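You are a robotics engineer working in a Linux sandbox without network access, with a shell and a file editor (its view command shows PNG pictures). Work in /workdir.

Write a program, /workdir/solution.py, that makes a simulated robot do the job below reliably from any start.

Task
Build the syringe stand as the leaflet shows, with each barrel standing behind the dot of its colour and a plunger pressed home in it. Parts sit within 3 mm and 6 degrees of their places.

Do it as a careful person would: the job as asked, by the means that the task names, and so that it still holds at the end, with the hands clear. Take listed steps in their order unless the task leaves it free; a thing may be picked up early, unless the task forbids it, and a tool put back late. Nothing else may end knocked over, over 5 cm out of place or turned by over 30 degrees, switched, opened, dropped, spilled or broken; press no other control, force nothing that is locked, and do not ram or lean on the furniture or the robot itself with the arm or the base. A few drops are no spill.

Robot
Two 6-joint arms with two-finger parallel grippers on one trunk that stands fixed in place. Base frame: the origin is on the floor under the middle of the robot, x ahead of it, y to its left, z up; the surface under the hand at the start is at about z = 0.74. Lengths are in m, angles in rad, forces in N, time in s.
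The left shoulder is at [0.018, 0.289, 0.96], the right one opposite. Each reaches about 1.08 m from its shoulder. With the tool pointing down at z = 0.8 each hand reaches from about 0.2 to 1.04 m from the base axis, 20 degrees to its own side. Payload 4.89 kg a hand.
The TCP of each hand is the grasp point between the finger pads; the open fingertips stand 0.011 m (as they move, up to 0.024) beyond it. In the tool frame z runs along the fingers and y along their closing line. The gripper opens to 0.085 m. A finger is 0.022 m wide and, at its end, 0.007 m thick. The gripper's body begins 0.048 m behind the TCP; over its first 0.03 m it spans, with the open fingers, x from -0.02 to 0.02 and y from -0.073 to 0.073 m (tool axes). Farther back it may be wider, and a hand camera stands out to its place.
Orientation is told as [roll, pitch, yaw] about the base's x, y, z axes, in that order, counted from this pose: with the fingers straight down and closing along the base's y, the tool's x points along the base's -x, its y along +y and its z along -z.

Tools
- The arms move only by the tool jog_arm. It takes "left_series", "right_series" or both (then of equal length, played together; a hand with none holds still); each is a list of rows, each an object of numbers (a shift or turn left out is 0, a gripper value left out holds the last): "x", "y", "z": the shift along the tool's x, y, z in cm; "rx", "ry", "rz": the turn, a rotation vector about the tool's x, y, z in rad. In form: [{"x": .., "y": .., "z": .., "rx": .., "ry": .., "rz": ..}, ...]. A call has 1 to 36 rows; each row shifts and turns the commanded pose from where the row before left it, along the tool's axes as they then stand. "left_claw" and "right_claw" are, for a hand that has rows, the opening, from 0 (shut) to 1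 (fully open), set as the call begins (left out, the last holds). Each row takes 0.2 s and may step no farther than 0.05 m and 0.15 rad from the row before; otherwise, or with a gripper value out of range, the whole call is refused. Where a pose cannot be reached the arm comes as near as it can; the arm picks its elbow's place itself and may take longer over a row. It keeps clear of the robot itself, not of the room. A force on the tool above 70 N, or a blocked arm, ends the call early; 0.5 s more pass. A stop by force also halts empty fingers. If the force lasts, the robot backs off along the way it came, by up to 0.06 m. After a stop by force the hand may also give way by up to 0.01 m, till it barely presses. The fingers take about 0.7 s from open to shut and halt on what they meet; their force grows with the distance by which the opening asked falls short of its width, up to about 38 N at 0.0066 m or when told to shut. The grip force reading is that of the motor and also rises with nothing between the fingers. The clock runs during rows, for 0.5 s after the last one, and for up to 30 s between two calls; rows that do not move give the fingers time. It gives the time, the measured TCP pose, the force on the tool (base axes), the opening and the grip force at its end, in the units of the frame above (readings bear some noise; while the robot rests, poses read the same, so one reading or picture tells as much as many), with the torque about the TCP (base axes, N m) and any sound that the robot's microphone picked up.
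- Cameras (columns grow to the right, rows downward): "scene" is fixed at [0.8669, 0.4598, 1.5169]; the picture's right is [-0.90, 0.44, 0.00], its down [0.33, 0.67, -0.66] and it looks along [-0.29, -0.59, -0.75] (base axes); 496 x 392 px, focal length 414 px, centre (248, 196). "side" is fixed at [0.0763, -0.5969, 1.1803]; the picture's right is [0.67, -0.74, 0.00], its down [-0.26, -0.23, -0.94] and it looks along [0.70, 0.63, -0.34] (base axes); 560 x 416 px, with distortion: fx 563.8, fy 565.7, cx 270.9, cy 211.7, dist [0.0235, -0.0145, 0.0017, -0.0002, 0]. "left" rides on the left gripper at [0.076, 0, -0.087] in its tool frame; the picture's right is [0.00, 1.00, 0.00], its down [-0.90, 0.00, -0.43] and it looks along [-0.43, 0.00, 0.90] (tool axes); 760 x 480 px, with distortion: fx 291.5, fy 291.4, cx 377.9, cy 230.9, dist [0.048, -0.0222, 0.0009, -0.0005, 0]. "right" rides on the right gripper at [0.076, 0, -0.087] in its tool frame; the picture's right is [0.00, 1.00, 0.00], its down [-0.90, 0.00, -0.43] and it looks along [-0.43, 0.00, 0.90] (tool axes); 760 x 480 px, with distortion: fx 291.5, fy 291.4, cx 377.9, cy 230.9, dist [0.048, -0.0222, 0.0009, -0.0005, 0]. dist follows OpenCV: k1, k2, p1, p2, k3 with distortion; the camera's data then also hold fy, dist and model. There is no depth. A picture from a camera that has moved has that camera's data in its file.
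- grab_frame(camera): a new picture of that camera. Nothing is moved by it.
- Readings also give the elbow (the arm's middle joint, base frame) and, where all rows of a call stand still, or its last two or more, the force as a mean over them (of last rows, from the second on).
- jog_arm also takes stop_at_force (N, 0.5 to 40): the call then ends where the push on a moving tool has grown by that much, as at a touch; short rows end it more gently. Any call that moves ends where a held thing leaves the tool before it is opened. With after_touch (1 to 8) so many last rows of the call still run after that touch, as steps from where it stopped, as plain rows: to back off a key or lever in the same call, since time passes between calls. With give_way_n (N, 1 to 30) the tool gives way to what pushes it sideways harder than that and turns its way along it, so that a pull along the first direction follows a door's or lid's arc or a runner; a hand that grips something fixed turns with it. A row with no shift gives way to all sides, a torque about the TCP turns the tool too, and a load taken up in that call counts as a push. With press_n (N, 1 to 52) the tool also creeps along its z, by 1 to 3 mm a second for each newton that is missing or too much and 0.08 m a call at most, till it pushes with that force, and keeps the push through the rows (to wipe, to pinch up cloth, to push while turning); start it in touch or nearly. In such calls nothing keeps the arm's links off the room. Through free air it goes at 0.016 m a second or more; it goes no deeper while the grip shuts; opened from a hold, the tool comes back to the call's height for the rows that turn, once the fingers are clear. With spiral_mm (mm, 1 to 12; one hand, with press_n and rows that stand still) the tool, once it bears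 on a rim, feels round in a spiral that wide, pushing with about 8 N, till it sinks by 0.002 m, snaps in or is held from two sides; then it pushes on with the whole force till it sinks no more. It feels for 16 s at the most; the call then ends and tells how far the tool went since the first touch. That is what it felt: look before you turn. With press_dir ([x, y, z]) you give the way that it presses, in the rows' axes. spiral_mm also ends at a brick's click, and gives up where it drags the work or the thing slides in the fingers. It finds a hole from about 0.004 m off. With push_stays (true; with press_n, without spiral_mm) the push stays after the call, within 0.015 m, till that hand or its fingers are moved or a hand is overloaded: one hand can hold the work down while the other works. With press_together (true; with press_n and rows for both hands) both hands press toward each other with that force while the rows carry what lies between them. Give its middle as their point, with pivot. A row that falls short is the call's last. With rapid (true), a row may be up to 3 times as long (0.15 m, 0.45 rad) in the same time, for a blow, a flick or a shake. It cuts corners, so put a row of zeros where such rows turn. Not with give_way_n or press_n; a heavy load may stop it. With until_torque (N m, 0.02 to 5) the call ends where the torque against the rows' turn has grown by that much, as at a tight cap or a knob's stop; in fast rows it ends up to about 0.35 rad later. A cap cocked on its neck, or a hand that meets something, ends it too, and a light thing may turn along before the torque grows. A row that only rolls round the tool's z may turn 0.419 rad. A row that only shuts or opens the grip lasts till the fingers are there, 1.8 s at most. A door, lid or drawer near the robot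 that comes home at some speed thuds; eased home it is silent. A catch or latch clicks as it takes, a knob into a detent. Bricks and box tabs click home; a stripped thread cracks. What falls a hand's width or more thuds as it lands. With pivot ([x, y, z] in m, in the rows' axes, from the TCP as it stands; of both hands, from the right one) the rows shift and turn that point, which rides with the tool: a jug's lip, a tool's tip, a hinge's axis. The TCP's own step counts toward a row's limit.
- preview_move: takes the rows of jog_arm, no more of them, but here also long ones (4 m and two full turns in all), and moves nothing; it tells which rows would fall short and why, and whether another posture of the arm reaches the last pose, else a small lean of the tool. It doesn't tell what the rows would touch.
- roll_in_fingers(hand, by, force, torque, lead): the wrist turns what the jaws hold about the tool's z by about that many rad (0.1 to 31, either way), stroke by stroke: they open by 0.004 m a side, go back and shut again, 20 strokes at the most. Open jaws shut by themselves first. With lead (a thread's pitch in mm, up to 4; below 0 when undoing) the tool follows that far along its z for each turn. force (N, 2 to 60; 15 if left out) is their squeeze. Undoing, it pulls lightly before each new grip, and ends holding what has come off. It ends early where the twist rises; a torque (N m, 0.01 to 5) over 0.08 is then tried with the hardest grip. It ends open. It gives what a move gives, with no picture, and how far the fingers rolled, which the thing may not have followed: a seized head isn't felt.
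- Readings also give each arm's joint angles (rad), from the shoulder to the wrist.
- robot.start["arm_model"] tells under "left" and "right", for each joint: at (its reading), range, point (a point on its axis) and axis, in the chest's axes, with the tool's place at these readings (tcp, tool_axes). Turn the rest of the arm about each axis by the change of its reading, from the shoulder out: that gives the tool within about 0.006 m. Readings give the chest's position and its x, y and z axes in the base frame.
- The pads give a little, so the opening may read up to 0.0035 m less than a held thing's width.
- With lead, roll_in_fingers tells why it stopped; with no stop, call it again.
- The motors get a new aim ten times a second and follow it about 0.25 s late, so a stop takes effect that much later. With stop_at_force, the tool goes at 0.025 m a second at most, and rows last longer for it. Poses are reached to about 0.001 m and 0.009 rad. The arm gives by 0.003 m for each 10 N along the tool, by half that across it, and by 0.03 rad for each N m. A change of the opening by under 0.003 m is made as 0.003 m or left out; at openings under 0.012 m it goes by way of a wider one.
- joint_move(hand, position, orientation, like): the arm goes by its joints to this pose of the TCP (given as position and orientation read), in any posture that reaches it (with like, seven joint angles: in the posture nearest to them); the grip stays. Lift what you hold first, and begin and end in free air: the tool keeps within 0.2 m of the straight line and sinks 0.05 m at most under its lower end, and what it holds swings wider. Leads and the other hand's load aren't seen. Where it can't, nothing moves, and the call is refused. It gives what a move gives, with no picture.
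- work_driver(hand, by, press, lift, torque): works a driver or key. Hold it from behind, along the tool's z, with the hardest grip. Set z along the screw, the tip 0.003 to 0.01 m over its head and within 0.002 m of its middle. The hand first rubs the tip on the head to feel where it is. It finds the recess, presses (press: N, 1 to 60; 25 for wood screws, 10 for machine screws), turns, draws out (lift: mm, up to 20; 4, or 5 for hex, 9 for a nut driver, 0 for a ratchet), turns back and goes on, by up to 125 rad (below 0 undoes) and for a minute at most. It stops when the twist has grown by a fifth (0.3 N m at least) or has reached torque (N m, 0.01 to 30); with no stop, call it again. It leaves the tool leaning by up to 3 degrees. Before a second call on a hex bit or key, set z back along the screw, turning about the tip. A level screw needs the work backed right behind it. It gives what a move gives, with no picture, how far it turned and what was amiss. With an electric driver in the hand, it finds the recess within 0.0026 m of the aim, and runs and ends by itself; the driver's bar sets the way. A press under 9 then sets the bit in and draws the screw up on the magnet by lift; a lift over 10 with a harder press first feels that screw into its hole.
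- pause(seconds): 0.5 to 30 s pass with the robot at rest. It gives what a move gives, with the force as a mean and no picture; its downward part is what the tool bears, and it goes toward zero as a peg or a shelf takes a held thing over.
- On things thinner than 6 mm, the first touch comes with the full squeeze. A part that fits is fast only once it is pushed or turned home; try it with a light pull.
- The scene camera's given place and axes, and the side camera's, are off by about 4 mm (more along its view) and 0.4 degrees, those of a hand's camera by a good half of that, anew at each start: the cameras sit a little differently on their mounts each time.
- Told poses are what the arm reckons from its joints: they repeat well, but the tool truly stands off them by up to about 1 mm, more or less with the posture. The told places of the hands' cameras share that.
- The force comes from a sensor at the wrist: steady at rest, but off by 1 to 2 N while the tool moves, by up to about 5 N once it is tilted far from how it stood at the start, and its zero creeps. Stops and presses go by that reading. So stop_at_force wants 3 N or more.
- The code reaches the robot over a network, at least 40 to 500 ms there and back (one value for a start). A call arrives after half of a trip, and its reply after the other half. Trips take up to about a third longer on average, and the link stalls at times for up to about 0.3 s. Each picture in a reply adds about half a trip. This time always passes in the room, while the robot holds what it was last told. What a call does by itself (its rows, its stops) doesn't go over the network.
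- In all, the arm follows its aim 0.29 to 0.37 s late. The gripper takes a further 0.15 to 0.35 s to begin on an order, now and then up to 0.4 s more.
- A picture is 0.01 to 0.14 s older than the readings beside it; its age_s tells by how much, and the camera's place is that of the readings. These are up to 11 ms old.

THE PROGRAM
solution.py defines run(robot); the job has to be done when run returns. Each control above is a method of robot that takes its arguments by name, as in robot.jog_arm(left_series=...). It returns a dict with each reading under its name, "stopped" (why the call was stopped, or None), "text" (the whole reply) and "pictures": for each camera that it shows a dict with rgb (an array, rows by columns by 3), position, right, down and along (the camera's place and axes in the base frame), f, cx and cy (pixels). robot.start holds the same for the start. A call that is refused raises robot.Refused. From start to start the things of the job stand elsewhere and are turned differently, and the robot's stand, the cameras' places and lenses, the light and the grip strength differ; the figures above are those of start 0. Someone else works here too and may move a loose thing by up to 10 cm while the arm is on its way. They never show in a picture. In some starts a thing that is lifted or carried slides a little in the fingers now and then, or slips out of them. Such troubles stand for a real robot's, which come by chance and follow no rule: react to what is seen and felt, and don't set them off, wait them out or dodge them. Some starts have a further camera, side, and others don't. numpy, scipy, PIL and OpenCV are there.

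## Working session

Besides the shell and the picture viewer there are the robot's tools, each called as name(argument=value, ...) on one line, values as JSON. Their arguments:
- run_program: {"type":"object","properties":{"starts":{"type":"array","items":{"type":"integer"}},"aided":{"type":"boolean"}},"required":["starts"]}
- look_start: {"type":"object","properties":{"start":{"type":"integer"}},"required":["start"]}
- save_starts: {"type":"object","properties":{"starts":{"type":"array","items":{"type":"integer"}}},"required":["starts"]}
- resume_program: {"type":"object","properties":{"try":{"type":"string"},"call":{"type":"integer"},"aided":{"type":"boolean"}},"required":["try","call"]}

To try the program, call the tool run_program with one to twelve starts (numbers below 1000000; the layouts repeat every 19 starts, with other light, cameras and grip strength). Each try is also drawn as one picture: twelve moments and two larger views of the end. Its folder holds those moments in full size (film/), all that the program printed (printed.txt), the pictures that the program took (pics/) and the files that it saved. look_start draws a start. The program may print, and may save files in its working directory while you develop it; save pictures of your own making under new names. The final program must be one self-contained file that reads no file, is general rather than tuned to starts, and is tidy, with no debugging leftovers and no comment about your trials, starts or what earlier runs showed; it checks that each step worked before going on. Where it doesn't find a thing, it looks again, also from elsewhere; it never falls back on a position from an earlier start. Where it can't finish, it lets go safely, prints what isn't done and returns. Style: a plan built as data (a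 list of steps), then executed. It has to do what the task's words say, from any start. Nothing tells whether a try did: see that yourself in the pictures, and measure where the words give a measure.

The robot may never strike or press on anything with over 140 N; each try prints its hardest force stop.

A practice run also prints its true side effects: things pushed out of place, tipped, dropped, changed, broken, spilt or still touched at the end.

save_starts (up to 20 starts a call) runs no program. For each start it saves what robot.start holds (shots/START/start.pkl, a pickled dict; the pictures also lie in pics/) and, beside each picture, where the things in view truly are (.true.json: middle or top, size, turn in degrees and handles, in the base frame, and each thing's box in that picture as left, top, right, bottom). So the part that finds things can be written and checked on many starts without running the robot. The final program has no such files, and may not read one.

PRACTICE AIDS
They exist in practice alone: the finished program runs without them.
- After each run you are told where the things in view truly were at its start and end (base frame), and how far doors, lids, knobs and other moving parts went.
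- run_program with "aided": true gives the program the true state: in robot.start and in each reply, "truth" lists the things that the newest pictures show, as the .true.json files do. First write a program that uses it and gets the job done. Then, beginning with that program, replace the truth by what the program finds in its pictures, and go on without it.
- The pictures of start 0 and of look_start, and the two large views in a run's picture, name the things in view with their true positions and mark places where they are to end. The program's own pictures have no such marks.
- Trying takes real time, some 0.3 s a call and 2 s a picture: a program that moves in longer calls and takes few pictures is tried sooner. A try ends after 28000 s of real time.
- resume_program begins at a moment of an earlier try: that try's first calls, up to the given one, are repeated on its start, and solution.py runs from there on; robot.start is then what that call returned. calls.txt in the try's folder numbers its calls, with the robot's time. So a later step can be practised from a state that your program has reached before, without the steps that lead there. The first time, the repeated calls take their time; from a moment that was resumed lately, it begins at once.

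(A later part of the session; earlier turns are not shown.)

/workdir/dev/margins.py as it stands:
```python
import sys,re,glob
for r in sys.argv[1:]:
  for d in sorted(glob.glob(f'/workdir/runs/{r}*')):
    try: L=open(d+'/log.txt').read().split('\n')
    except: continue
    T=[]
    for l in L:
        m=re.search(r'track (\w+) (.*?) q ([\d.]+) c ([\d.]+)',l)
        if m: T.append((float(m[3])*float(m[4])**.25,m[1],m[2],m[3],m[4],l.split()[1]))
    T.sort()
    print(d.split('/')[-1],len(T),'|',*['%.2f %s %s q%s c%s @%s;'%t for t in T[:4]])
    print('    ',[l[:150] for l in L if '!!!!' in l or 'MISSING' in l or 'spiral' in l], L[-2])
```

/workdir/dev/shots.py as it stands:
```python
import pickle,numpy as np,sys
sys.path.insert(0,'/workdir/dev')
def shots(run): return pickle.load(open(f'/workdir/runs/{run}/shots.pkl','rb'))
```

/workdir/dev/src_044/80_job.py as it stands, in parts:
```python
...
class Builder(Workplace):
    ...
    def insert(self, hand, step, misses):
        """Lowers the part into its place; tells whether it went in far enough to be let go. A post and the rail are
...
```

run_program(starts=[3100,3101,3102,3103,3104,3105,3106,3107,3108,3109,3110,3111], aided=true)

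```text
start 3100: the program ran to its end; ended at 1062 s after 399 calls; force stops 0; side effects: none; picture: runs/044_start3100/film.png
truly, at the start (base frame, m): syringe stand base middle [0.814, 0.091, 0.758], turned -94.0 degrees; stand post middle [0.59, 0.345, 0.797], turned -103.0 degrees; stand post middle [0.719, -0.157, 0.797], turned -62.0 degrees; stand rail middle [0.655, 0.088, 0.757], turned -114.0 degrees; syringe barrel middle [0.779, -0.154, 0.805], turned 28.0 degrees; syringe barrel middle [0.697, 0.347, 0.805], turned -103.0 degrees; syringe barrel middle [0.8, -0.086, 0.805], turned -62.0 degrees; syringe barrel middle [0.637, 0.309, 0.805], turned -13.0 degrees; syringe plunger middle [0.823, -0.131, 0.794], turned -62.0 degrees; syringe plunger middle [0.686, 0.298, 0.794], turned -103.0 degrees; syringe plunger middle [0.755, -0.11, 0.794], turned -62.0 degrees; syringe plunger middle [0.648, 0.358, 0.794], turned -103.0 degrees; drying block middle [0.765, -0.133, 0.758], turned -62.0 degrees; drying block middle [0.641, 0.334, 0.758], turned -103.0 degrees; rail rest middle [0.655, 0.088, 0.746], turned -114.0 degrees
truly, at the end (base frame, m): syringe stand base middle [0.814, 0.091, 0.758], turned -94.0 degrees; stand post middle [0.832, 0.202, 0.797], turned -107.0 degrees; stand post middle [0.816, -0.021, 0.797], turned -128.0 degrees; stand rail middle [0.824, 0.09, 0.823], turned 86.0 degrees; syringe barrel middle [0.829, 0.159, 0.805], turned 87.0 degrees; syringe barrel middle [0.826, 0.113, 0.805], turned -93.0 degrees; syringe barrel middle [0.822, 0.067, 0.805], turned -95.0 degrees; syringe barrel middle [0.819, 0.022, 0.805], turned -93.0 degrees; syringe plunger middle [0.819, 0.022, 0.83], turned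 -62.0 degrees; syringe plunger middle [0.829, 0.159, 0.83], turned -106.0 degrees; syringe plunger middle [0.822, 0.067, 0.83], turned -60.0 degrees; syringe plunger middle [0.826, 0.113, 0.83], turned -116.0 degrees; drying block middle [0.641, 0.334, 0.758], turned -103.0 degrees
The stand is built.
VERDICT True po0.3 po0.5 ra0.3 ba0.6/1 ba0.7/1 ba0.7/-1 ba0.7/1 pl0.4 pl0.5 pl0.6 pl0.6

start 3101: the program ran to its end; ended at 973 s after 368 calls; force stops 0; side effects: none; picture: runs/044_start3101/film.png
truly, at the start (base frame, m): syringe stand base middle [0.836, 0.006, 0.758], turned -69.0 degrees; stand post middle [0.761, 0.269, 0.797], turned -91.0 degrees; stand post middle [0.813, -0.277, 0.797], turned -76.0 degrees; stand rail middle [0.677, 0.007, 0.757], turned -96.0 degrees; syringe barrel middle [0.871, -0.288, 0.805], turned 14.0 degrees; syringe barrel middle [0.866, 0.292, 0.805], turned -91.0 degrees; syringe barrel middle [0.907, -0.227, 0.805], turned -76.0 degrees; syringe barrel middle [0.815, 0.243, 0.805], turned -1.0 degrees; syringe plunger middle [0.92, -0.276, 0.794], turned -76.0 degrees; syringe plunger middle [0.865, 0.242, 0.794], turned -91.0 degrees; syringe plunger middle [0.859, -0.24, 0.794], turned -76.0 degrees; syringe plunger middle [0.816, 0.293, 0.794], turned -91.0 degrees; drying block middle [0.813, 0.268, 0.758], turned -91.0 degrees; rail rest middle [0.677, 0.007, 0.746], turned -96.0 degrees; drying block middle [0.863, -0.264, 0.758], turned -76.0 degrees
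truly, at the end (base frame, m): syringe stand base middle [0.836, 0.006, 0.758], turned -69.0 degrees; stand post middle [0.805, 0.115, 0.797], turned -108.0 degrees; stand post middle [0.885, -0.095, 0.797], turned -72.0 degrees; stand rail middle [0.845, 0.01, 0.823], turned -69.0 degrees; syringe barrel middle [0.821, 0.074, 0.805], turned -68.0 degrees; syringe barrel middle [0.836, 0.032, 0.805], turned -66.0 degrees; syringe barrel middle [0.853, -0.011, 0.805], turned -66.0 degrees; syringe barrel middle [0.869, -0.054, 0.805], turned -66.0 degrees; syringe plunger middle [0.869, -0.054, 0.83], turned -45.0 degrees; syringe plunger middle [0.821, 0.074, 0.83], turned -119.0 degrees; syringe plunger middle [0.853, -0.011, 0.83], turned -32.0 degrees; syringe plunger middle [0.836, 0.032, 0.83], turned -104.0 degrees
The stand is built.
VERDICT True po0.9 po0.5 ra0.5 ba0.6/1 ba1.5/3 ba1.2/3 ba1.4/3 pl0.5 pl1.5 pl1.1 pl1.4

start 3102: the program ran to its end; ended at 990 s after 420 calls; force stops 0; side effects: none; picture: runs/044_start3102/film.png
truly, at the start (base frame, m): syringe stand base middle [0.705, 0.078, 0.758], turned -86.0 degrees; stand post middle [0.624, 0.308, 0.797], turned -78.0 degrees; stand post middle [0.694, -0.155, 0.797], turned -103.0 degrees; stand rail middle [0.593, 0.05, 0.757], turned -96.0 degrees; syringe barrel middle [0.741, -0.191, 0.805], turned -13.0 degrees; syringe barrel middle [0.72, 0.355, 0.805], turned -78.0 degrees; syringe barrel middle [0.801, -0.154, 0.805], turned -103.0 degrees; syringe barrel middle [0.682, 0.296, 0.805], turned 12.0 degrees; syringe plunger middle [0.79, -0.202, 0.794], turned -103.0 degrees; syringe plunger middle [0.731, 0.306, 0.794], turned -78.0 degrees; syringe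 plunger middle [0.753, -0.142, 0.794], turned -103.0 degrees; syringe plunger middle [0.671, 0.344, 0.794], turned -78.0 degrees; drying block middle [0.674, 0.32, 0.758], turned -78.0 degrees; syringe leaflet middle [0.907, 0.204, 0.873], turned -85.0 degrees
truly, at the end (base frame, m): syringe stand base middle [0.705, 0.078, 0.758], turned -86.0 degrees; stand post middle [0.708, 0.19, 0.797], turned -101.0 degrees; stand post middle [0.723, -0.033, 0.797], turned -118.0 degrees; stand rail middle [0.715, 0.078, 0.823], turned -86.0 degrees; syringe barrel middle [0.71, 0.147, 0.805], turned 92.0 degrees; syringe barrel middle [0.713, 0.102, 0.805], turned -86.0 degrees; syringe barrel middle [0.716, 0.055, 0.805], turned -86.0 degrees; syringe barrel middle [0.72, 0.009, 0.805], turned -89.0 degrees; syringe plunger middle [0.72, 0.009, 0.83], turned -104.0 degrees; syringe plunger middle [0.71, 0.147, 0.83], turned -46.0 degrees; syringe plunger middle [0.716, 0.055, 0.83], turned -98.0 degrees; syringe plunger middle [0.713, 0.102, 0.83], turned -68.0 degrees; drying block middle [0.68, 0.318, 0.758], turned -75.0 degrees
Setback while trying to build in the plunger: the plunger has slipped out.
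The stand is built.
VERDICT True po1.0 po0.3 ra0.7 ba0.7/-2 ba0.7/0 ba1.1/0 ba1.0/-3 pl0.6 pl0.6 pl1.0 pl0.9

start 3103: the program ran to its end; ended at 986 s after 371 calls; force stops 0; side effects: none; picture: runs/044_start3103/film.png
truly, at the start (base frame, m): syringe stand base middle [0.668, -0.072, 0.758], turned 90.0 degrees; stand post middle [0.588, 0.169, 0.797], turned -103.0 degrees; stand post middle [0.6, -0.351, 0.797], turned -71.0 degrees; stand rail middle [0.509, -0.057, 0.757], turned -84.0 degrees; syringe barrel middle [0.659, -0.356, 0.805], turned 19.0 degrees; syringe barrel middle [0.695, 0.17, 0.805], turned -103.0 degrees; syringe barrel middle [0.689, -0.293, 0.805], turned -71.0 degrees; syringe barrel middle [0.635, 0.133, 0.805], turned -13.0 degrees; syringe plunger middle [0.706, -0.34, 0.794], turned -71.0 degrees; syringe plunger middle [0.684, 0.122, 0.794], turned -103.0 degrees; syringe plunger middle [0.642, -0.309, 0.794], turned -71.0 degrees; syringe plunger middle [0.646, 0.181, 0.794], turned -103.0 degrees; drying block middle [0.649, -0.334, 0.758], turned -71.0 degrees; drying block middle [0.639, 0.157, 0.758], turned -103.0 degrees; rail rest middle [0.509, -0.057, 0.746], turned -84.0 degrees
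truly, at the end (base frame, m): syringe stand base middle [0.668, -0.072, 0.758], turned 90.0 degrees; stand post middle [0.659, 0.04, 0.797], turned -90.0 degrees; stand post middle [0.658, -0.184, 0.797], turned -76.0 degrees; stand rail middle [0.658, -0.072, 0.823], turned -90.0 degrees; syringe barrel middle [0.658, -0.141, 0.805], turned 90.0 degrees; syringe barrel middle [0.658, -0.095, 0.805], turned -92.0 degrees; syringe barrel middle [0.658, -0.049, 0.805], turned -89.0 degrees; syringe barrel middle [0.658, -0.003, 0.805], turned -93.0 degrees; syringe plunger middle [0.658, -0.141, 0.83], turned -62.0 degrees; syringe plunger middle [0.658, -0.003, 0.83], turned -119.0 degrees; syringe plunger middle [0.658, -0.095, 0.83], turned -64.0 degrees; syringe plunger middle [0.658, -0.049, 0.83], turned -112.0 degrees; drying block middle [0.649, -0.334, 0.758], turned -71.0 degrees; drying block middle [0.639, 0.157, 0.758], turned -103.0 degrees
The stand is built.
VERDICT True po0.3 po1.0 ra0.0 ba0.5/0 ba0.5/-2 ba0.5/1 ba0.5/-3 pl0.2 pl0.2 pl0.2 pl0.2

start 3104: the program ran to its end; ended at 975 s after 399 calls; force stops 0; side effects: none; picture: runs/044_start3104/film.png
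truly, at the start (base frame, m): syringe stand base middle [0.752, 0.032, 0.758], turned -75.0 degrees; stand post middle [0.633, 0.26, 0.797], turned -65.0 degrees; stand post middle [0.668, -0.187, 0.797], turned -112.0 degrees; stand rail middle [0.579, 0.046, 0.757], turned -120.0 degrees; syringe barrel middle [0.709, -0.23, 0.805], turned -22.0 degrees; syringe barrel middle [0.718, 0.326, 0.805], turned -65.0 degrees; syringe barrel middle [0.774, -0.202, 0.805], turned -112.0 degrees; syringe barrel middle [0.693, 0.259, 0.805], turned 25.0 degrees; syringe plunger middle [0.755, -0.248, 0.794], turned -112.0 degrees; syringe plunger middle [0.738, 0.28, 0.794], turned -65.0 degrees; syringe plunger middle [0.727, -0.184, 0.794], turned -112.0 degrees; syringe plunger middle [0.672, 0.305, 0.794], turned -65.0 degrees; drying block middle [0.681, 0.281, 0.758], turned -65.0 degrees; drying block middle [0.716, -0.206, 0.758], turned -112.0 degrees; rail rest middle [0.579, 0.046, 0.746], turned -120.0 degrees
truly, at the end (base frame, m): syringe stand base middle [0.752, 0.032, 0.758], turned -75.0 degrees; stand post middle [0.733, 0.143, 0.797], turned -74.0 degrees; stand post middle [0.79, -0.073, 0.797], turned -106.0 degrees; stand rail middle [0.761, 0.035, 0.823], turned 105.0 degrees; syringe barrel middle [0.744, 0.102, 0.805], turned -75.0 degrees; syringe barrel middle [0.756, 0.057, 0.805], turned -76.0 degrees; syringe barrel middle [0.767, 0.013, 0.805], turned -75.0 degrees; syringe barrel middle [0.779, -0.031, 0.805], turned -74.0 degrees; syringe plunger middle [0.779, -0.031, 0.83], turned -80.0 degrees; syringe plunger middle [0.744, 0.102, 0.83], turned -95.0 degrees; syringe plunger middle [0.767, 0.013, 0.83], turned -109.0 degrees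; syringe plunger middle [0.756, 0.057, 0.83], turned -88.0 degrees; drying block middle [0.681, 0.281, 0.758], turned -65.0 degrees
The stand is built.
VERDICT True po0.5 po0.9 ra0.8 ba0.9/0 ba0.6/-1 ba1.0/0 ba1.3/1 pl0.8 pl0.4 pl0.9 pl1.2

start 3105: the program ran to its end; ended at 920 s after 390 calls; force stops 0; side effects: none; picture: runs/044_start3105/film.png
truly, at the start (base frame, m): syringe stand base middle [0.658, 0.07, 0.758], turned -81.0 degrees; stand post middle [0.621, 0.293, 0.797], turned -98.0 degrees; stand post middle [0.551, -0.238, 0.797], turned -66.0 degrees; stand rail middle [0.53, 0.061, 0.757], turned -83.0 degrees; syringe barrel middle [0.611, -0.239, 0.805], turned 24.0 degrees; syringe barrel middle [0.728, 0.303, 0.805], turned -98.0 degrees; syringe barrel middle [0.636, -0.173, 0.805], turned -66.0 degrees; syringe barrel middle [0.671, 0.26, 0.805], turned -8.0 degrees; syringe plunger middle [0.656, -0.218, 0.794], turned -66.0 degrees; syringe plunger middle [0.721, 0.253, 0.794], turned -98.0 degrees; syringe plunger middle [0.59, -0.193, 0.794], turned -66.0 degrees; syringe plunger middle [0.678, 0.31, 0.794], turned -98.0 degrees; drying block middle [0.673, 0.285, 0.758], turned -98.0 degrees; drying block middle [0.599, -0.217, 0.758], turned -66.0 degrees; kitchen roll middle [1.01, 0.57, 0.855], turned -90.0 degrees; rail rest middle [0.53, 0.061, 0.746], turned -83.0 degrees
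truly, at the end (base frame, m): syringe stand base middle [0.658, 0.07, 0.758], turned -81.0 degrees; stand post middle [0.65, 0.182, 0.797], turned -96.0 degrees; stand post middle [0.685, -0.039, 0.797], turned -56.0 degrees; stand rail middle [0.667, 0.071, 0.823], turned -81.0 degrees; syringe barrel middle [0.656, 0.139, 0.805], turned 101.0 degrees; syringe barrel middle [0.664, 0.094, 0.805], turned -79.0 degrees; syringe barrel middle [0.671, 0.048, 0.805], turned -81.0 degrees; syringe barrel middle [0.678, 0.003, 0.805], turned -81.0 degrees; syringe plunger middle [0.678, 0.003, 0.83], turned -41.0 degrees; syringe plunger middle [0.656, 0.139, 0.83], turned -114.0 degrees; syringe plunger middle [0.671, 0.048, 0.83], turned -58.0 degrees; syringe plunger middle [0.664, 0.094, 0.83], turned -138.0 degrees; drying block middle [0.599, -0.217, 0.758], turned -65.0 degrees; drying block middle [0.673, 0.285, 0.758], turned -98.0 degrees
The stand is built.
VERDICT True po0.5 po0.5 ra1.0 ba1.4/2 ba0.6/2 ba1.1/0 ba0.9/0 pl1.3 pl0.5 pl1.0 pl0.8

start 3106: the program ran to its end; ended at 1170 s after 396 calls; force stops 0; side effects: none; picture: runs/044_start3106/film.png
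truly, at the start (base frame, m): syringe stand base middle [0.89, -0.096, 0.758], turned 88.0 degrees; stand post middle [0.739, 0.142, 0.797], turned -78.0 degrees; stand post middle [0.731, -0.364, 0.797], turned -56.0 degrees; stand rail middle [0.742, -0.054, 0.757], turned -69.0 degrees; syringe barrel middle [0.79, -0.355, 0.805], turned 34.0 degrees; syringe barrel middle [0.835, 0.187, 0.805], turned -78.0 degrees; syringe barrel middle [0.804, -0.286, 0.805], turned -56.0 degrees; syringe barrel middle [0.796, 0.128, 0.805], turned 12.0 degrees; syringe plunger middle [0.831, -0.327, 0.794], turned -56.0 degrees; syringe plunger middle [0.845, 0.138, 0.794], turned -78.0 degrees; syringe plunger middle [0.762, -0.314, 0.794], turned -56.0 degrees; syringe plunger middle [0.786, 0.177, 0.794], turned -78.0 degrees; drying block middle [0.774, -0.336, 0.758], turned -56.0 degrees; drying block middle [0.789, 0.152, 0.758], turned -78.0 degrees; rail rest middle [0.742, -0.054, 0.746], turned -69.0 degrees
truly, at the end (base frame, m): syringe stand base middle [0.891, -0.096, 0.758], turned 88.0 degrees; stand post middle [0.884, 0.016, 0.797], turned -76.0 degrees; stand post middle [0.878, -0.208, 0.797], turned -46.0 degrees; stand rail middle [0.881, -0.095, 0.823], turned 89.0 degrees; syringe barrel middle [0.879, -0.165, 0.805], turned 91.0 degrees; syringe barrel middle [0.88, -0.119, 0.805], turned -92.0 degrees; syringe barrel middle [0.881, -0.073, 0.805], turned -92.0 degrees; syringe barrel middle [0.882, -0.027, 0.805], turned -91.0 degrees; syringe plunger middle [0.879, -0.165, 0.83], turned -63.0 degrees; syringe plunger middle [0.882, -0.027, 0.83], turned -67.0 degrees; syringe plunger middle [0.88, -0.119, 0.83], turned -55.0 degrees;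 syringe plunger middle [0.881, -0.073, 0.83], turned -56.0 degrees
The stand is built.
VERDICT True po1.0 po1.0 ra0.7 ba0.8/3 ba0.7/0 ba1.0/0 ba1.5/1 pl0.6 pl0.5 pl0.9 pl1.5

start 3107: the program ran to its end; ended at 1022 s after 359 calls; force stops 0; side effects: none; picture: runs/044_start3107/film.png
truly, at the start (base frame, m): syringe stand base middle [0.771, -0.027, 0.758], turned -89.0 degrees; stand post middle [0.771, 0.216, 0.797], turned -81.0 degrees; stand post middle [0.671, -0.28, 0.797], turned -92.0 degrees; stand rail middle [0.645, 0.048, 0.757], turned -88.0 degrees; syringe barrel middle [0.724, -0.307, 0.805], turned -2.0 degrees; syringe barrel middle [0.869, 0.258, 0.805], turned -81.0 degrees; syringe barrel middle [0.776, -0.258, 0.805], turned -92.0 degrees; syringe barrel middle [0.828, 0.2, 0.805], turned 9.0 degrees; syringe plunger middle [0.774, -0.308, 0.794], turned -92.0 degrees; syringe plunger middle [0.877, 0.208, 0.794], turned -81.0 degrees; syringe plunger middle [0.726, -0.257, 0.794], turned -92.0 degrees; syringe plunger middle [0.82, 0.249, 0.794], turned -81.0 degrees; rail rest middle [0.645, 0.048, 0.746], turned -88.0 degrees; drying block middle [0.723, -0.282, 0.758], turned -92.0 degrees; drying block middle [0.822, 0.224, 0.758], turned -81.0 degrees
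truly, at the end (base frame, m): syringe stand base middle [0.771, -0.027, 0.758], turned -89.0 degrees; stand post middle [0.778, 0.085, 0.797], turned -102.0 degrees; stand post middle [0.784, -0.139, 0.797], turned -89.0 degrees; stand rail middle [0.781, -0.027, 0.823], turned -89.0 degrees; syringe barrel middle [0.78, 0.042, 0.805], turned 93.0 degrees; syringe barrel middle [0.781, -0.003, 0.805], turned -88.0 degrees; syringe barrel middle [0.781, -0.05, 0.805], turned -90.0 degrees; syringe barrel middle [0.783, -0.096, 0.805], turned -90.0 degrees; syringe plunger middle [0.783, -0.096, 0.83], turned -69.0 degrees; syringe plunger middle [0.78, 0.042, 0.83], turned -67.0 degrees; syringe plunger middle [0.781, -0.05, 0.83], turned -99.0 degrees; syringe plunger middle [0.781, -0.003, 0.83], turned -65.0 degrees
The stand is built.
VERDICT True po1.1 po1.1 ra0.2 ba0.6/2 ba1.0/1 ba0.7/-1 ba1.0/-1 pl0.4 pl1.0 pl0.5 pl0.9

start 3108: the program ran to its end; ended at 1013 s after 409 calls; force stops 0; side effects: none; picture: runs/044_start3108/film.png
truly, at the start (base frame, m): syringe stand base middle [0.874, -0.035, 0.758], turned -89.0 degrees; stand post middle [0.784, 0.208, 0.797], turned -106.0 degrees; stand post middle [0.74, -0.257, 0.797], turned -112.0 degrees; stand rail middle [0.669, -0.004, 0.757], turned -75.0 degrees; syringe barrel middle [0.781, -0.3, 0.805], turned -22.0 degrees; syringe barrel middle [0.891, 0.205, 0.805], turned -106.0 degrees; syringe barrel middle [0.846, -0.273, 0.805], turned -112.0 degrees; syringe barrel middle [0.829, 0.17, 0.805], turned -16.0 degrees; syringe plunger middle [0.827, -0.319, 0.794], turned -112.0 degrees; syringe plunger middle [0.877, 0.156, 0.794], turned -106.0 degrees; syringe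 plunger middle [0.799, -0.254, 0.794], turned -112.0 degrees; syringe plunger middle [0.842, 0.218, 0.794], turned -106.0 degrees; rail rest middle [0.669, -0.004, 0.746], turned -75.0 degrees; drying block middle [0.834, 0.194, 0.758], turned -106.0 degrees; drying block middle [0.788, -0.277, 0.758], turned -112.0 degrees
truly, at the end (base frame, m): syringe stand base middle [0.874, -0.035, 0.758], turned -89.0 degrees; stand post middle [0.882, 0.078, 0.797], turned -104.0 degrees; stand post middle [0.887, -0.147, 0.797], turned -121.0 degrees; stand rail middle [0.884, -0.034, 0.823], turned -89.0 degrees; syringe barrel middle [0.883, 0.035, 0.805], turned -87.0 degrees; syringe barrel middle [0.884, -0.011, 0.805], turned -87.0 degrees; syringe barrel middle [0.885, -0.057, 0.805], turned -90.0 degrees; syringe barrel middle [0.886, -0.103, 0.805], turned -91.0 degrees; syringe plunger middle [0.886, -0.103, 0.83], turned -106.0 degrees; syringe plunger middle [0.883, 0.035, 0.83], turned -66.0 degrees; syringe plunger middle [0.885, -0.057, 0.83], turned -109.0 degrees; syringe plunger middle [0.884, -0.011, 0.83], turned -119.0 degrees
Setback while trying to build in the plunger: the plunger has slipped out.
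The stand is built.
VERDICT True po0.9 po1.1 ra0.8 ba1.0/2 ba1.0/2 ba1.1/-1 ba1.2/-2 pl0.9 pl1.0 pl1.0 pl1.2

start 3109: the program ran to its end; ended at 879 s after 363 calls; force stops 0; side effects: none; picture: runs/044_start3109/film.png
truly, at the start (base frame, m): syringe stand base middle [0.921, 0.019, 0.758], turned -84.0 degrees; stand post middle [0.822, 0.278, 0.797], turned -97.0 degrees; stand post middle [0.819, -0.25, 0.797], turned -92.0 degrees; stand rail middle [0.767, -0.037, 0.757], turned -62.0 degrees; syringe barrel middle [0.872, -0.276, 0.805], turned -2.0 degrees; syringe barrel middle [0.928, 0.29, 0.805], turned -97.0 degrees; syringe barrel middle [0.923, -0.228, 0.805], turned -92.0 degrees; syringe barrel middle [0.872, 0.246, 0.805], turned -7.0 degrees; syringe plunger middle [0.922, -0.278, 0.794], turned -92.0 degrees; syringe plunger middle [0.922, 0.24, 0.794], turned -97.0 degrees; syringe plunger middle [0.873, -0.226, 0.794], turned -92.0 degrees; syringe plunger middle [0.879, 0.296, 0.794], turned -97.0 degrees; drying block middle [0.871, -0.251, 0.758], turned -92.0 degrees; drying block middle [0.874, 0.271, 0.758], turned -97.0 degrees; rail rest middle [0.767, -0.037, 0.746], turned -62.0 degrees
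truly, at the end (base frame, m): syringe stand base middle [0.921, 0.019, 0.758], turned -84.0 degrees; stand post middle [0.919, 0.131, 0.797], turned -99.0 degrees; stand post middle [0.942, -0.092, 0.797], turned -85.0 degrees; stand rail middle [0.93, 0.02, 0.823], turned -84.0 degrees; syringe barrel middle [0.923, 0.088, 0.805], turned -86.0 degrees; syringe barrel middle [0.928, 0.043, 0.805], turned -86.0 degrees; syringe barrel middle [0.933, -0.003, 0.805], turned -82.0 degrees; syringe barrel middle [0.937, -0.048, 0.805], turned -88.0 degrees; syringe plunger middle [0.937, -0.048, 0.83], turned -65.0 degrees; syringe plunger middle [0.923, 0.088, 0.83], turned -109.0 degrees; syringe plunger middle [0.933, -0.003, 0.83], turned -116.0 degrees; syringe plunger middle [0.928, 0.043, 0.83], turned -95.0 degrees
The stand is built.
VERDICT True po0.6 po1.0 ra0.9 ba1.1/-2 ba0.7/-2 ba0.6/2 ba1.4/-4 pl1.0 pl0.6 pl0.5 pl1.3

start 3110: the program ran to its end; ended at 845 s after 366 calls; force stops 0; side effects: none; picture: runs/044_start3110/film.png
truly, at the start (base frame, m): syringe stand base middle [0.906, 0.068, 0.758], turned -64.0 degrees; stand post middle [0.805, 0.33, 0.797], turned -119.0 degrees; stand post middle [0.818, -0.157, 0.797], turned -91.0 degrees; stand rail middle [0.716, 0.047, 0.757], turned -98.0 degrees; syringe barrel middle [0.871, -0.183, 0.805], turned -1.0 degrees; syringe barrel middle [0.908, 0.301, 0.805], turned -119.0 degrees; syringe barrel middle [0.922, -0.133, 0.805], turned -91.0 degrees; syringe barrel middle [0.84, 0.282, 0.805], turned -29.0 degrees; syringe plunger middle [0.921, -0.183, 0.794], turned -91.0 degrees; syringe plunger middle [0.884, 0.257, 0.794], turned -119.0 degrees; syringe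 plunger middle [0.872, -0.133, 0.794], turned -91.0 degrees; syringe plunger middle [0.865, 0.325, 0.794], turned -119.0 degrees; drying block middle [0.87, -0.158, 0.758], turned -91.0 degrees; drying block middle [0.851, 0.304, 0.758], turned -119.0 degrees; rail rest middle [0.716, 0.047, 0.746], turned -98.0 degrees
truly, at the end (base frame, m): syringe stand base middle [0.906, 0.068, 0.758], turned -64.0 degrees; stand post middle [0.866, 0.173, 0.797], turned -127.0 degrees; stand post middle [0.964, -0.029, 0.797], turned -79.0 degrees; stand rail middle [0.915, 0.072, 0.823], turned -64.0 degrees; syringe barrel middle [0.884, 0.134, 0.805], turned -64.0 degrees; syringe barrel middle [0.905, 0.092, 0.805], turned -65.0 degrees; syringe barrel middle [0.925, 0.051, 0.805], turned -64.0 degrees; syringe barrel middle [0.945, 0.01, 0.805], turned -67.0 degrees; syringe plunger middle [0.945, 0.01, 0.83], turned -90.0 degrees; syringe plunger middle [0.884, 0.134, 0.83], turned -117.0 degrees; syringe plunger middle [0.925, 0.051, 0.83], turned -70.0 degrees; syringe plunger middle [0.905, 0.092, 0.83], turned -137.0 degrees
The stand is built.
VERDICT True po0.3 po0.8 ra0.4 ba1.0/0 ba1.2/-1 ba0.9/0 ba0.7/-3 pl0.9 pl1.1 pl0.8 pl0.5

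start 3111: the program ran to its end; ended at 880 s after 372 calls; force stops 0; side effects: none; picture: runs/044_start3111/film.png
truly, at the start (base frame, m): syringe stand base middle [0.788, 0.1, 0.758], turned -93.0 degrees; stand post middle [0.637, 0.366, 0.797], turned -94.0 degrees; stand post middle [0.707, -0.122, 0.797], turned -91.0 degrees; stand rail middle [0.636, 0.09, 0.757], turned -113.0 degrees; syringe barrel middle [0.76, -0.148, 0.805], turned -1.0 degrees; syringe barrel middle [0.742, 0.384, 0.805], turned -94.0 degrees; syringe barrel middle [0.811, -0.099, 0.805], turned -91.0 degrees; syringe barrel middle [0.689, 0.338, 0.805], turned -4.0 degrees; syringe plunger middle [0.81, -0.149, 0.794], turned -91.0 degrees; syringe plunger middle [0.739, 0.334, 0.794], turned -94.0 degrees; syringe plunger middle [0.761, -0.098, 0.794], turned -91.0 degrees; syringe plunger middle [0.692, 0.388, 0.794], turned -94.0 degrees; drying block middle [0.688, 0.363, 0.758], turned -94.0 degrees; drying block middle [0.759, -0.123, 0.758], turned -91.0 degrees; rail rest middle [0.636, 0.09, 0.746], turned -113.0 degrees
truly, at the end (base frame, m): syringe stand base middle [0.788, 0.1, 0.758], turned -93.0 degrees; stand post middle [0.804, 0.212, 0.797], turned -93.0 degrees; stand post middle [0.793, -0.012, 0.797], turned -78.0 degrees; stand rail middle [0.798, 0.1, 0.823], turned 87.0 degrees; syringe barrel middle [0.801, 0.169, 0.805], turned 87.0 degrees; syringe barrel middle [0.799, 0.122, 0.805], turned -94.0 degrees; syringe barrel middle [0.797, 0.077, 0.805], turned -93.0 degrees; syringe barrel middle [0.795, 0.031, 0.805], turned -92.0 degrees; syringe plunger middle [0.795, 0.031, 0.83], turned -118.0 degrees; syringe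 plunger middle [0.801, 0.169, 0.83], turned -103.0 degrees; syringe plunger middle [0.797, 0.077, 0.83], turned -116.0 degrees; syringe plunger middle [0.799, 0.122, 0.83], turned -117.0 degrees; drying block middle [0.689, 0.363, 0.758], turned -94.0 degrees
The stand is built.
VERDICT True po0.7 po1.0 ra0.5 ba1.0/0 ba0.7/-1 ba0.7/0 ba0.9/1 pl0.9 pl0.5 pl0.6 pl0.8
```

```bash
cd /workdir; python dev/margins.py 044 | cut -c1-230; n=$(grep -n '!!!!' runs/044_start3102/log.txt | head -1 | cut -d: -f1); sed -n "$((n-10)),$((n+45))p" runs/044_start3102/log.txt | cut -c1-170
```

```text
044_start3100 141 | 0.61 ll green barrel q0.82 c0.31 @161; 0.67 lr rail q0.74 c0.66 @146; 0.68 l rail q0.79 c0.56 @88; 0.70 l base q0.93 c0.33 @96;
     [] 1060.0 399 cpu 140
044_start3101 121 | 0.71 lr blue barrel q0.75 c0.81 @168; 0.72 l rail q0.94 c0.34 @97; 0.72 l base q0.84 c0.55 @227; 0.73 ll green barrel q0.76 c0.85 @363;
     []  971.6 368 cpu 132
044_start3102 145 | 0.50 lrlr leaflet q0.53 c0.81 @354; 0.63 ll plunger q0.64 c0.92 @365; 0.69 rl red barrel q0.80 c0.54 @168; 0.72 r base q0.75 c0.83 @155;
     [' 820.9 343 !!!! build_in the plunger has slipped out fits [0.79 0.87 0.87]', ' 844.5 354     track lrlr leaflet q 0.53 c 0.81   MISSING']  989.5 420 cpu 141
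044_start3103 125 | 0.61 r base q0.62 c0.91 @97; 0.62 r base q0.64 c0.90 @175; 0.63 l base q0.65 c0.90 @147; 0.65 l base q0.67 c0.89 @324;
     []  984.1 371 cpu 143
044_start3104 140 | 0.73 ll green barrel q0.76 c0.85 @379; 0.75 l base q0.76 c0.93 @335; 0.75 lr rail q0.81 c0.74 @195; 0.76 rl red barrel q0.82 c0.75 @132;
     []  974.6 399 cpu 127
044_start3105 134 | 0.73 lr red barrel q0.91 c0.41 @327; 0.73 l base q0.80 c0.71 @306; 0.74 ll plunger q0.75 c0.96 @298; 0.75 l base q0.80 c0.76 @327;
     []  920.0 390 cpu 143
044_start3106 135 | 0.68 rl red barrel q0.85 c0.41 @266; 0.75 l base q0.77 c0.88 @314; 0.76 lr base q0.79 c0.86 @162; 0.77 lr blue barrel q0.82 c0.76 @162;
     [' 170.5  50     spiral'] 1167.6 396 cpu 145
044_start3107 118 | 0.63 lr red barrel q0.86 c0.28 @310; 0.68 r base q0.86 c0.38 @218; 0.71 r base q0.89 c0.40 @216; 0.72 rr blue barrel q0.75 c0.85 @354;
     [] 1020.0 359 cpu 126
044_start3108 138 | 0.62 lrlr leaflet q0.65 c0.83 @342; 0.62 lr red barrel q0.80 c0.37 @360; 0.67 l block q0.70 c0.85 @112; 0.69 ll plunger q0.71 c0.91 @353;
     [' 824.6 331 !!!! build_in the plunger has slipped out fits [0.75 0.81 0.95]'] 1011.9 409 cpu 161
044_start3109 117 | 0.75 r base q0.90 c0.47 @216; 0.77 r base q0.87 c0.62 @196; 0.78 r base q0.80 c0.89 @169; 0.78 l block q0.79 c0.94 @113;
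     []  878.0 363 cpu 117
044_start3110 120 | 0.76 r base q0.77 c0.94 @98; 0.78 rr plunger q0.79 c0.95 @232; 0.79 r base q0.80 c0.95 @70; 0.80 l rail q0.99 c0.42 @90;
     [' 196.8  76     spiral']  845.0 366 cpu 117
044_start3111 126 | 0.72 lr red barrel q0.93 c0.36 @324; 0.79 l rail q0.83 c0.82 @87; 0.81 l block q0.82 c0.94 @137; 0.82 lr yellow barrel q0.88 c0.75 @297;
     []  879.3 372 cpu 130
 796.4 330   let_go
 801.0 334     track lr base q 0.89 c 0.69 err   0.5   0.5   0.2 dyaw -0.2  
 801.0 334     bore True
 801.0 334 == build in the plunger -0.069
 801.0 334   fetch left 0.722 0.308 0.825 r0 t45 h-2 ahead 12.0
 807.8 337     track l block q 0.90 c 0.79 err   0.2   0.8   0.1 dyaw 0.5  
 814.0 340     track l block q 0.90 c 0.79 err   0.0   0.3   0.2 dyaw 0.5  
 814.0 340     track ll plunger q 0.87 c 0.87 err  -0.7   1.4   0.5 rel  -1.3   0.9   0.3 lean 0.1/0  
 819.3 342   fetched op 0.0124
 820.9 343       * 6 (left hand): the held thing left the tool; the commanded pose is now the measured one  [-0.6, 2.4, 0.6] [0.7223, 0.3074, 0.8738]
 820.9 343 !!!! build_in the plunger has slipped out fits [0.79 0.87 0.87]
 820.9 343   recover
 831.8 346   take_stock
 844.5 354     track lrlr base q 0.79 c 0.94 err  -0.5   1.1   0.3 dyaw -0.2  
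 844.5 354     track lrlr block q 0.83 c 0.88 err  -2.2   0.3   0.7 dyaw 0.1  
 844.5 354     track lrlr block q 0.95 c 0.78 err  -0.1   1.9  -0.0 dyaw -0.2  
 844.5 354     track lrlr leaflet q 0.53 c 0.81   MISSING
 859.3 359     track ll block q 0.94 c 0.77 err   0.0   0.8   0.4 dyaw 0.2  
 859.3 359     track ll plunger q 0.81 c 0.95 err  -0.3   1.4   0.7 rel   0.2   0.2   0.5 lean 0.3/0  
 859.3 359   sought plunger err  -0.3   1.4   0.7 rel   0.2   0.2   0.5 lean 0.3/0 [0.737 0.308 0.795] [0.53 0.96 0.94 0.77 0.81 0.95]
 859.3 359 == build in the plunger -0.069
 859.3 359   fetch left 0.729 0.310 0.825 r0 t45 h-15 ahead 12.0
 867.2 362     track l block q 0.81 c 0.78 err  -0.5   0.7   0.1 dyaw 0.2  
 873.5 365     track l block q 0.81 c 0.78 err  -0.4   0.8   0.1 dyaw 0.2  
 873.5 365     track ll plunger q 0.64 c 0.92 err  -0.7   1.3   0.4 rel  -0.3   0.1   0.1 lean 0.1/0  
 878.8 367   fetched op 0.0132
 880.8 368   bring
 888.7 370     watch 0.710 0.016 1.115 r0 t28 h90
 888.7 372     track r base q 0.92 c 0.69 err   0.5   0.5   0.5 dyaw -0.0  
 888.7 372     track l base q 0.85 c 0.63 err   0.3   0.7   0.3 dyaw -0.2  
 888.7 372     track lr red barrel q 0.95 c 0.60 err   0.4   1.5  -0.1 rel   0.1   0.8  -0.3 dyaw 2.5 lean 0.9/0 skew 0.7 
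 888.7 372     load 60 q [0.79 0.78 0.79 0.78 0.79 0.78 0.79 0.78] moved 0.7 0.4 err  -0.6   0.4   0.1 rel  -0.9  -0.3  -0.2 lean 0.0/0 op 0.0132 mid 0.0
 888.7 372   line_up
 896.9 376     track lr base q 0.86 c 0.76 err   0.3   0.9   0.1 dyaw -0.2  
 896.9 376     load 60 q [0.74 0.68 0.74 0.68 0.74 0.68 0.74 0.68] moved 1.1 0.7 err   0.4   1.1   0.0 rel   0.1   0.2  -0.1 lean 0.6/0 op 0.0132 mid 0.0
 906.0 377   insert True 0.700 0.149 0.892 r-0 t45 h-11 height 31.8
 906.0 377   let_go
 910.7 381     track lr base q 0.86 c 0.72 err   0.4   0.5   0.3 dyaw -0.2  
 910.7 381     bore True
 910.7 381 == press the plunger 0.023
 919.4 384     track l base q 0.85 c 0.91 err   0.2   0.4   0.1 dyaw -0.3  
 919.4 384     bore True
 929.7 388       * 19 (left hand): F snap [-0.6, 1.5, 3.2] [0.7127, 0.0569, 0.9067]
 931.2 389 == press the plunger 0.069
 933.9 391     track l base q 0.84 c 0.89 err   0.3   0.7   0.1 dyaw -0.2  
 933.9 391     bore True
 943.5 395       *  snap [-0.5, 1.6, 14.8] [0.7169, 0.012, 0.9059]
 945.0 396 == press the plunger -0.023
 947.9 398     track l base q 0.86 c 0.92 err   0.4   0.6   0.1 dyaw -0.2  
 947.9 398     bore True
 957.4 402       * 18 (left hand): F snap [-0.5, 2.6, 3.8] [0.7117, 0.1034, 0.9065]
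 958.9 403 == press the plunger -0.069
 961.6 405     track l base q 0.85 c 0.92 err   0.5   0.8   0.1 dyaw -0.2  
 961.6 405     bore True
 971.3 409       * 18 (left hand): F snap [-0.4, 0.9, 2.5] [0.7077, 0.1476, 0.9063]
 972.9 410 == inspect the base 0.0
```

```bash
cd /workdir; cat > /tmp/blk.py <<'E'
import sys; sys.path.insert(0,'/workdir/dev')
from shots import shots
last=None
for s in shots(sys.argv[1]):
    for u in s['truth']:
        if u['name']=='drying block' and u['centre'][1]>0.1:
            k=(tuple(u['centre']),u['yaw'])
            if k!=last: print(s['call'],s['time'],s['step'],k); last=k
E
python /tmp/blk.py 044_start3102; grep -n 'fetch\|\*' runs/044_start3102/log.txt | cut -c1-150 | head -60
```

```text
4 6.4  ((0.674, 0.32, 0.758), -78.0)
348 834.9 build in the plunger ((0.68, 0.318, 0.758), -75.0)
9:  95.3  31   fetch right 0.690 -0.154 0.810 r0 t30 h17 ahead 10.0
13: 116.7  39   fetched op 0.0175
22: 140.3  49       * 8 (right hand): F  [1.5, -1.3, -0.1] [0.7184, -0.0336, 0.8163]
31: 153.5  59       * 10 (right hand): F  [1.0, -0.9, 0.0] [0.718, -0.0339, 0.8089]
39: 158.9  65   fetch left 0.616 0.308 0.810 r0 t30 h13 ahead 10.0
43: 184.5  74   fetched op 0.018
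52: 209.6  85       * 8 (left hand): F  [1.5, 0.8, 0.8] [0.7039, 0.191, 0.8161]
60: 219.7  92   fetch left 0.593 0.051 0.772 r0 t0 h-95 ahead 0.0
63: 246.1 101   fetched op 0.034
72: 274.2 111       * 9 (left hand): F  [-0.8, -0.2, 0.8] [0.7148, 0.0788, 0.8364]
80: 280.3 117   fetch left 0.675 0.291 0.842 r0 t50 h43 ahead 12.0
84: 306.7 126   fetched op 0.0173
99: 338.5 140   fetch right 0.733 -0.185 0.844 r0 t55 h-28 ahead 12.0
103: 366.4 149   fetched op 0.0173
113: 392.5 160       * 19 (right hand): F  [0.4, 0.0, -1.5] [0.7084, 0.1369, 0.8936]
121: 413.5 168   fetch left 0.712 0.354 0.840 r0 t45 h12 ahead 12.0
125: 439.1 177   fetched op 0.0173
140: 473.6 192   fetch right 0.794 -0.150 0.837 r0 t40 h-13 ahead 12.0
144: 500.3 201   fetched op 0.0173
165: 551.7 221   fetch left 0.720 0.011 0.873 r0 t1 h-81 ahead 0.0
169: 566.3 228   fetched op 0.0208
178: 583.0 236   fetch left 0.713 0.102 0.873 r1 t1 h-82 ahead 0.0
182: 596.6 243   fetched op 0.0208
190: 614.0 251   fetch left 0.716 0.057 0.873 r0 t-0 h-79 ahead 0.0
194: 627.4 258   fetched op 0.0208
202: 643.3 266   fetch right 0.743 -0.144 0.827 r0 t50 h17 ahead 12.0
206: 667.5 275   fetched op 0.0127
221: 697.4 289   fetch right 0.781 -0.201 0.827 r0 t50 h2 ahead 12.0
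225: 716.3 297   fetched op 0.0127
240: 740.1 310   fetch left 0.662 0.346 0.825 r0 t45 h-3 ahead 12.0
244: 765.3 319   fetched op 0.0124
259: 801.0 334   fetch left 0.722 0.308 0.825 r0 t45 h-2 ahead 12.0
263: 819.3 342   fetched op 0.0124
264: 820.9 343       * 6 (left hand): the held thing left the tool; the commanded pose is now the measured one  [-0.6, 2.4, 0.6] [0.7223, 0.3074, 0.87
276: 859.3 359   fetch left 0.729 0.310 0.825 r0 t45 h-15 ahead 12.0
280: 878.8 367   fetched op 0.0132
297: 929.7 388       * 19 (left hand): F snap [-0.6, 1.5, 3.2] [0.7127, 0.0569, 0.9067]
301: 943.5 395       *  snap [-0.5, 1.6, 14.8] [0.7169, 0.012, 0.9059]
305: 957.4 402       * 18 (left hand): F snap [-0.5, 2.6, 3.8] [0.7117, 0.1034, 0.9065]
309: 971.3 409       * 18 (left hand): F snap [-0.4, 0.9, 2.5] [0.7077, 0.1476, 0.9063]
```

```bash
cd /workdir; grep -H '!!!!' runs/0[2-4]*/log.txt | cut -c1-170 | sed 's/fits.*//' | awk '{$2="";$3="";print}' | sed 's/runs\///; s/\/log.txt//' | grep -v 'slipped' | tail -50; ls dev; cat dev/drops.py
```

```text
024_start12:1286.5   build_in the yellow barrel cannot be found
024_start12:1479.7   build_in the yellow barrel cannot be found
024_start12:1685.5   build_in the yellow barrel cannot be found
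024_start12:1860.4   build_in the yellow barrel cannot be found
024_start12:2039.3   build_in the yellow barrel cannot be found
024_start4:   !!!! track the post is not where it was
024_start7:1426.1   build_in the plunger cannot be found
024_start7:1782.6   build_in the plunger cannot be found
024_start7:2141.2   build_in the plunger cannot be found
024_start7:2491.9   build_in the plunger cannot be found
024_start7:2859.1   build_in the plunger cannot be found
024_start7:3216.1   build_in the plunger cannot be found
024_start7:3574.3   build_in the plunger cannot be found
024_start9:   !!!! take_hold the fingers met something on their way to the rail
025_start7:1308.0   drag no grip on the plunger has room
025_start7:1548.5   drag no grip on the plunger has room
025_start7:1753.0   drag no grip on the plunger has room
025_start7:1981.2   drag no grip on the plunger has room
025_start7:2091.3   drag no grip on the plunger has room
025_start7:2311.6   drag no grip on the plunger has room
025_start7:2532.6   drag no grip on the plunger has room
026_start18:   !!!! build_in no grip on the blue barrel has room
026_start18:1281.1   build_in no grip on the blue barrel has room
026_start18:1545.5   build_in no grip on the blue barrel has room
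026_start18:1808.9   build_in no grip on the blue barrel has room
026_start18:2073.2   build_in no grip on the blue barrel has room
026_start18:2334.0   build_in no grip on the blue barrel has room
026_start18:2594.7   build_in no grip on the blue barrel has room
027_start18:   !!!! travel there is no free way for the left hand
027_start7:1471.4   build_in the plunger cannot be found
027_start7:1821.5   build_in the plunger cannot be found
027_start7:2018.6   push_free no grip on the plunger has room
027_start7:2419.7   build_in the plunger cannot be found
027_start7:2805.2   build_in the plunger cannot be found
027_start7:3161.4   build_in the plunger cannot be found
027_start7:3527.9   build_in the plunger cannot be found
038_start3008:   !!!! track the base is not where it was
038_start3008:   !!!! track the base is not where it was
038_start3008:   !!!! track the base is not where it was
038_start3008:   !!!! track the base is not where it was
038_start3008:   !!!! track the base is not where it was
038_start3008:   !!!! track the base is not where it was
038_start3008:   !!!! track the base is not where it was
038_start3008:   !!!! track the base is not where it was
040_start3004:1082.1   track the base is not where it was
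040_start3004:1150.2   track the base is not where it was
042_start3014:   !!!! track the yellow barrel is not where it was
042_start3014:   !!!! build_in the yellow barrel cannot be found
042_start3023:1045.4   square the flange of the green barrel is still askew
043_start3014:   !!!! track the yellow barrel is not where it was
aided_job.py
bench.py
build.sh
data.py
drops.py
e1.py
e2.py
e3.py
e4.py
e5.py
e6.py
ecommon.py
ed.py
forcedrag.py
geo.py
hooks.py
lg.sh
lib0.py
load.py
lookonly.py
margins.py
shots.py
show.py
spiral.py
src
src_028
src_041
src_044
src_pre
t_606.py
t_bore.py
t_btone.py
t_cal.py
t_col.py
t_dim.py
t_firm.py
t_flange.py
t_hand.py
t_lay.py
t_light.py
t_load.py
t_loose.py
t_over.py
t_plan.py
t_rad.py
t_res.py
t_search.py
t_seek.py
t_sight.py
t_stand.py
t_survey.py
t_table.py
t_tones.py
t_track.py
t_x.py
truth.py
x1.py
x2.py
x3.py
xcommon.py


# forced drops (dev): open the fingers at random moments of some steps
D.most=12; D.plan=None; D.nb=0
_follow=Hand.follow
def follow(self,poses,opening=None,**o):
    if D.plan is None:
        r=np.random.default_rng(int(abs(np.sum(self.robot.start['pictures']['scene']['rgb'][::50,::50].astype(int)))))
        D.plan={int(k):[r.choice(['lift','carry','carry','hover']),r.random()] for k in (r.integers(1,3),3,r.integers(4,8),r.integers(8,12))}; L('drops',D.plan)
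    p=D.plan.get(D.nb)
    if p and self.load and opening is None:
        w=D.where; ph='lift' if 'fetch' in w else 'carry' if 'bring' in w else 'hover' if 'line_up' in w else ''
        if ph==p[0] and len(poses)>2:
            del D.plan[D.nb]; k=1+int(p[1]*(len(poses)-1)); _follow(self,poses[:k],**o); L('  DROP',ph,self.load.name,np.round(self.load.middle,3)); print('forced drop',ph,self.load.name)
            z=[dict(x=0.)]*3
            self.robot.jog_arm(**{self.side+'_series':z,self.side+'_claw':float(GRIP_WIDTH[self.load.kind]+.008)/FULL_OPENING}); self.robot.jog_arm(**{self.side+'_series':z,self.side+'_claw':0.})
            poses=poses[k:]
    return _follow(self,poses,opening,**o)
Hand.follow=follow
wrapm(Builder,'fetch')
_bi=Builder.build_in; D.seen=[]
def build_in(self,step):
    if step not in D.seen: D.seen.append(step)
    D.nb=D.seen.index(step)+1; return _bi(self,step)
Builder.build_in=build_in
```

```bash
cd /workdir; cat > /tmp/moved.py <<'E'
import sys,glob,os,numpy as np; sys.path.insert(0,'/workdir/dev')
from shots import shots
n=0
for d in sorted(glob.glob('runs/0[34]*')):
    if not os.path.exists(d+'/shots.pkl'): continue
    try: S=shots(os.path.basename(d))
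    except Exception as e: continue
    seen={}; n+=1; out=[]
    for s in S:
        for u in s['truth']:
            nm=u['name']
            if nm in('stand post','syringe barrel','syringe plunger'): continue
            if nm=='stand rail' and u['centre'][2]>0.76: continue
            key=(nm,u['centre'][1]>0.0 if nm=='drying block' else 0)
            c=np.array(u['centre'])
            if key in seen and np.linalg.norm(seen[key]-c)>0.008: out.append((nm,s['call'],s['step'],np.round(c-seen[key],3).tolist()))
            seen[key]=c
    if out: print(d,out[:4])
print(n)
E
python /tmp/moved.py
```

```text
runs/040_start3008 [('stand rail', 230, 'build in the rail', [0.09, 0.538, -0.012]), ('stand rail', 311, 'build in the rail', [0.002, -0.06, 0.0]), ('stand rail', 374, 'build in the rail', [0.06, 0.001, 0.0])]
runs/044_start3108 [('drying block', 340, 'build in the plunger', [0.008, -0.004, 0.0])]
57
```

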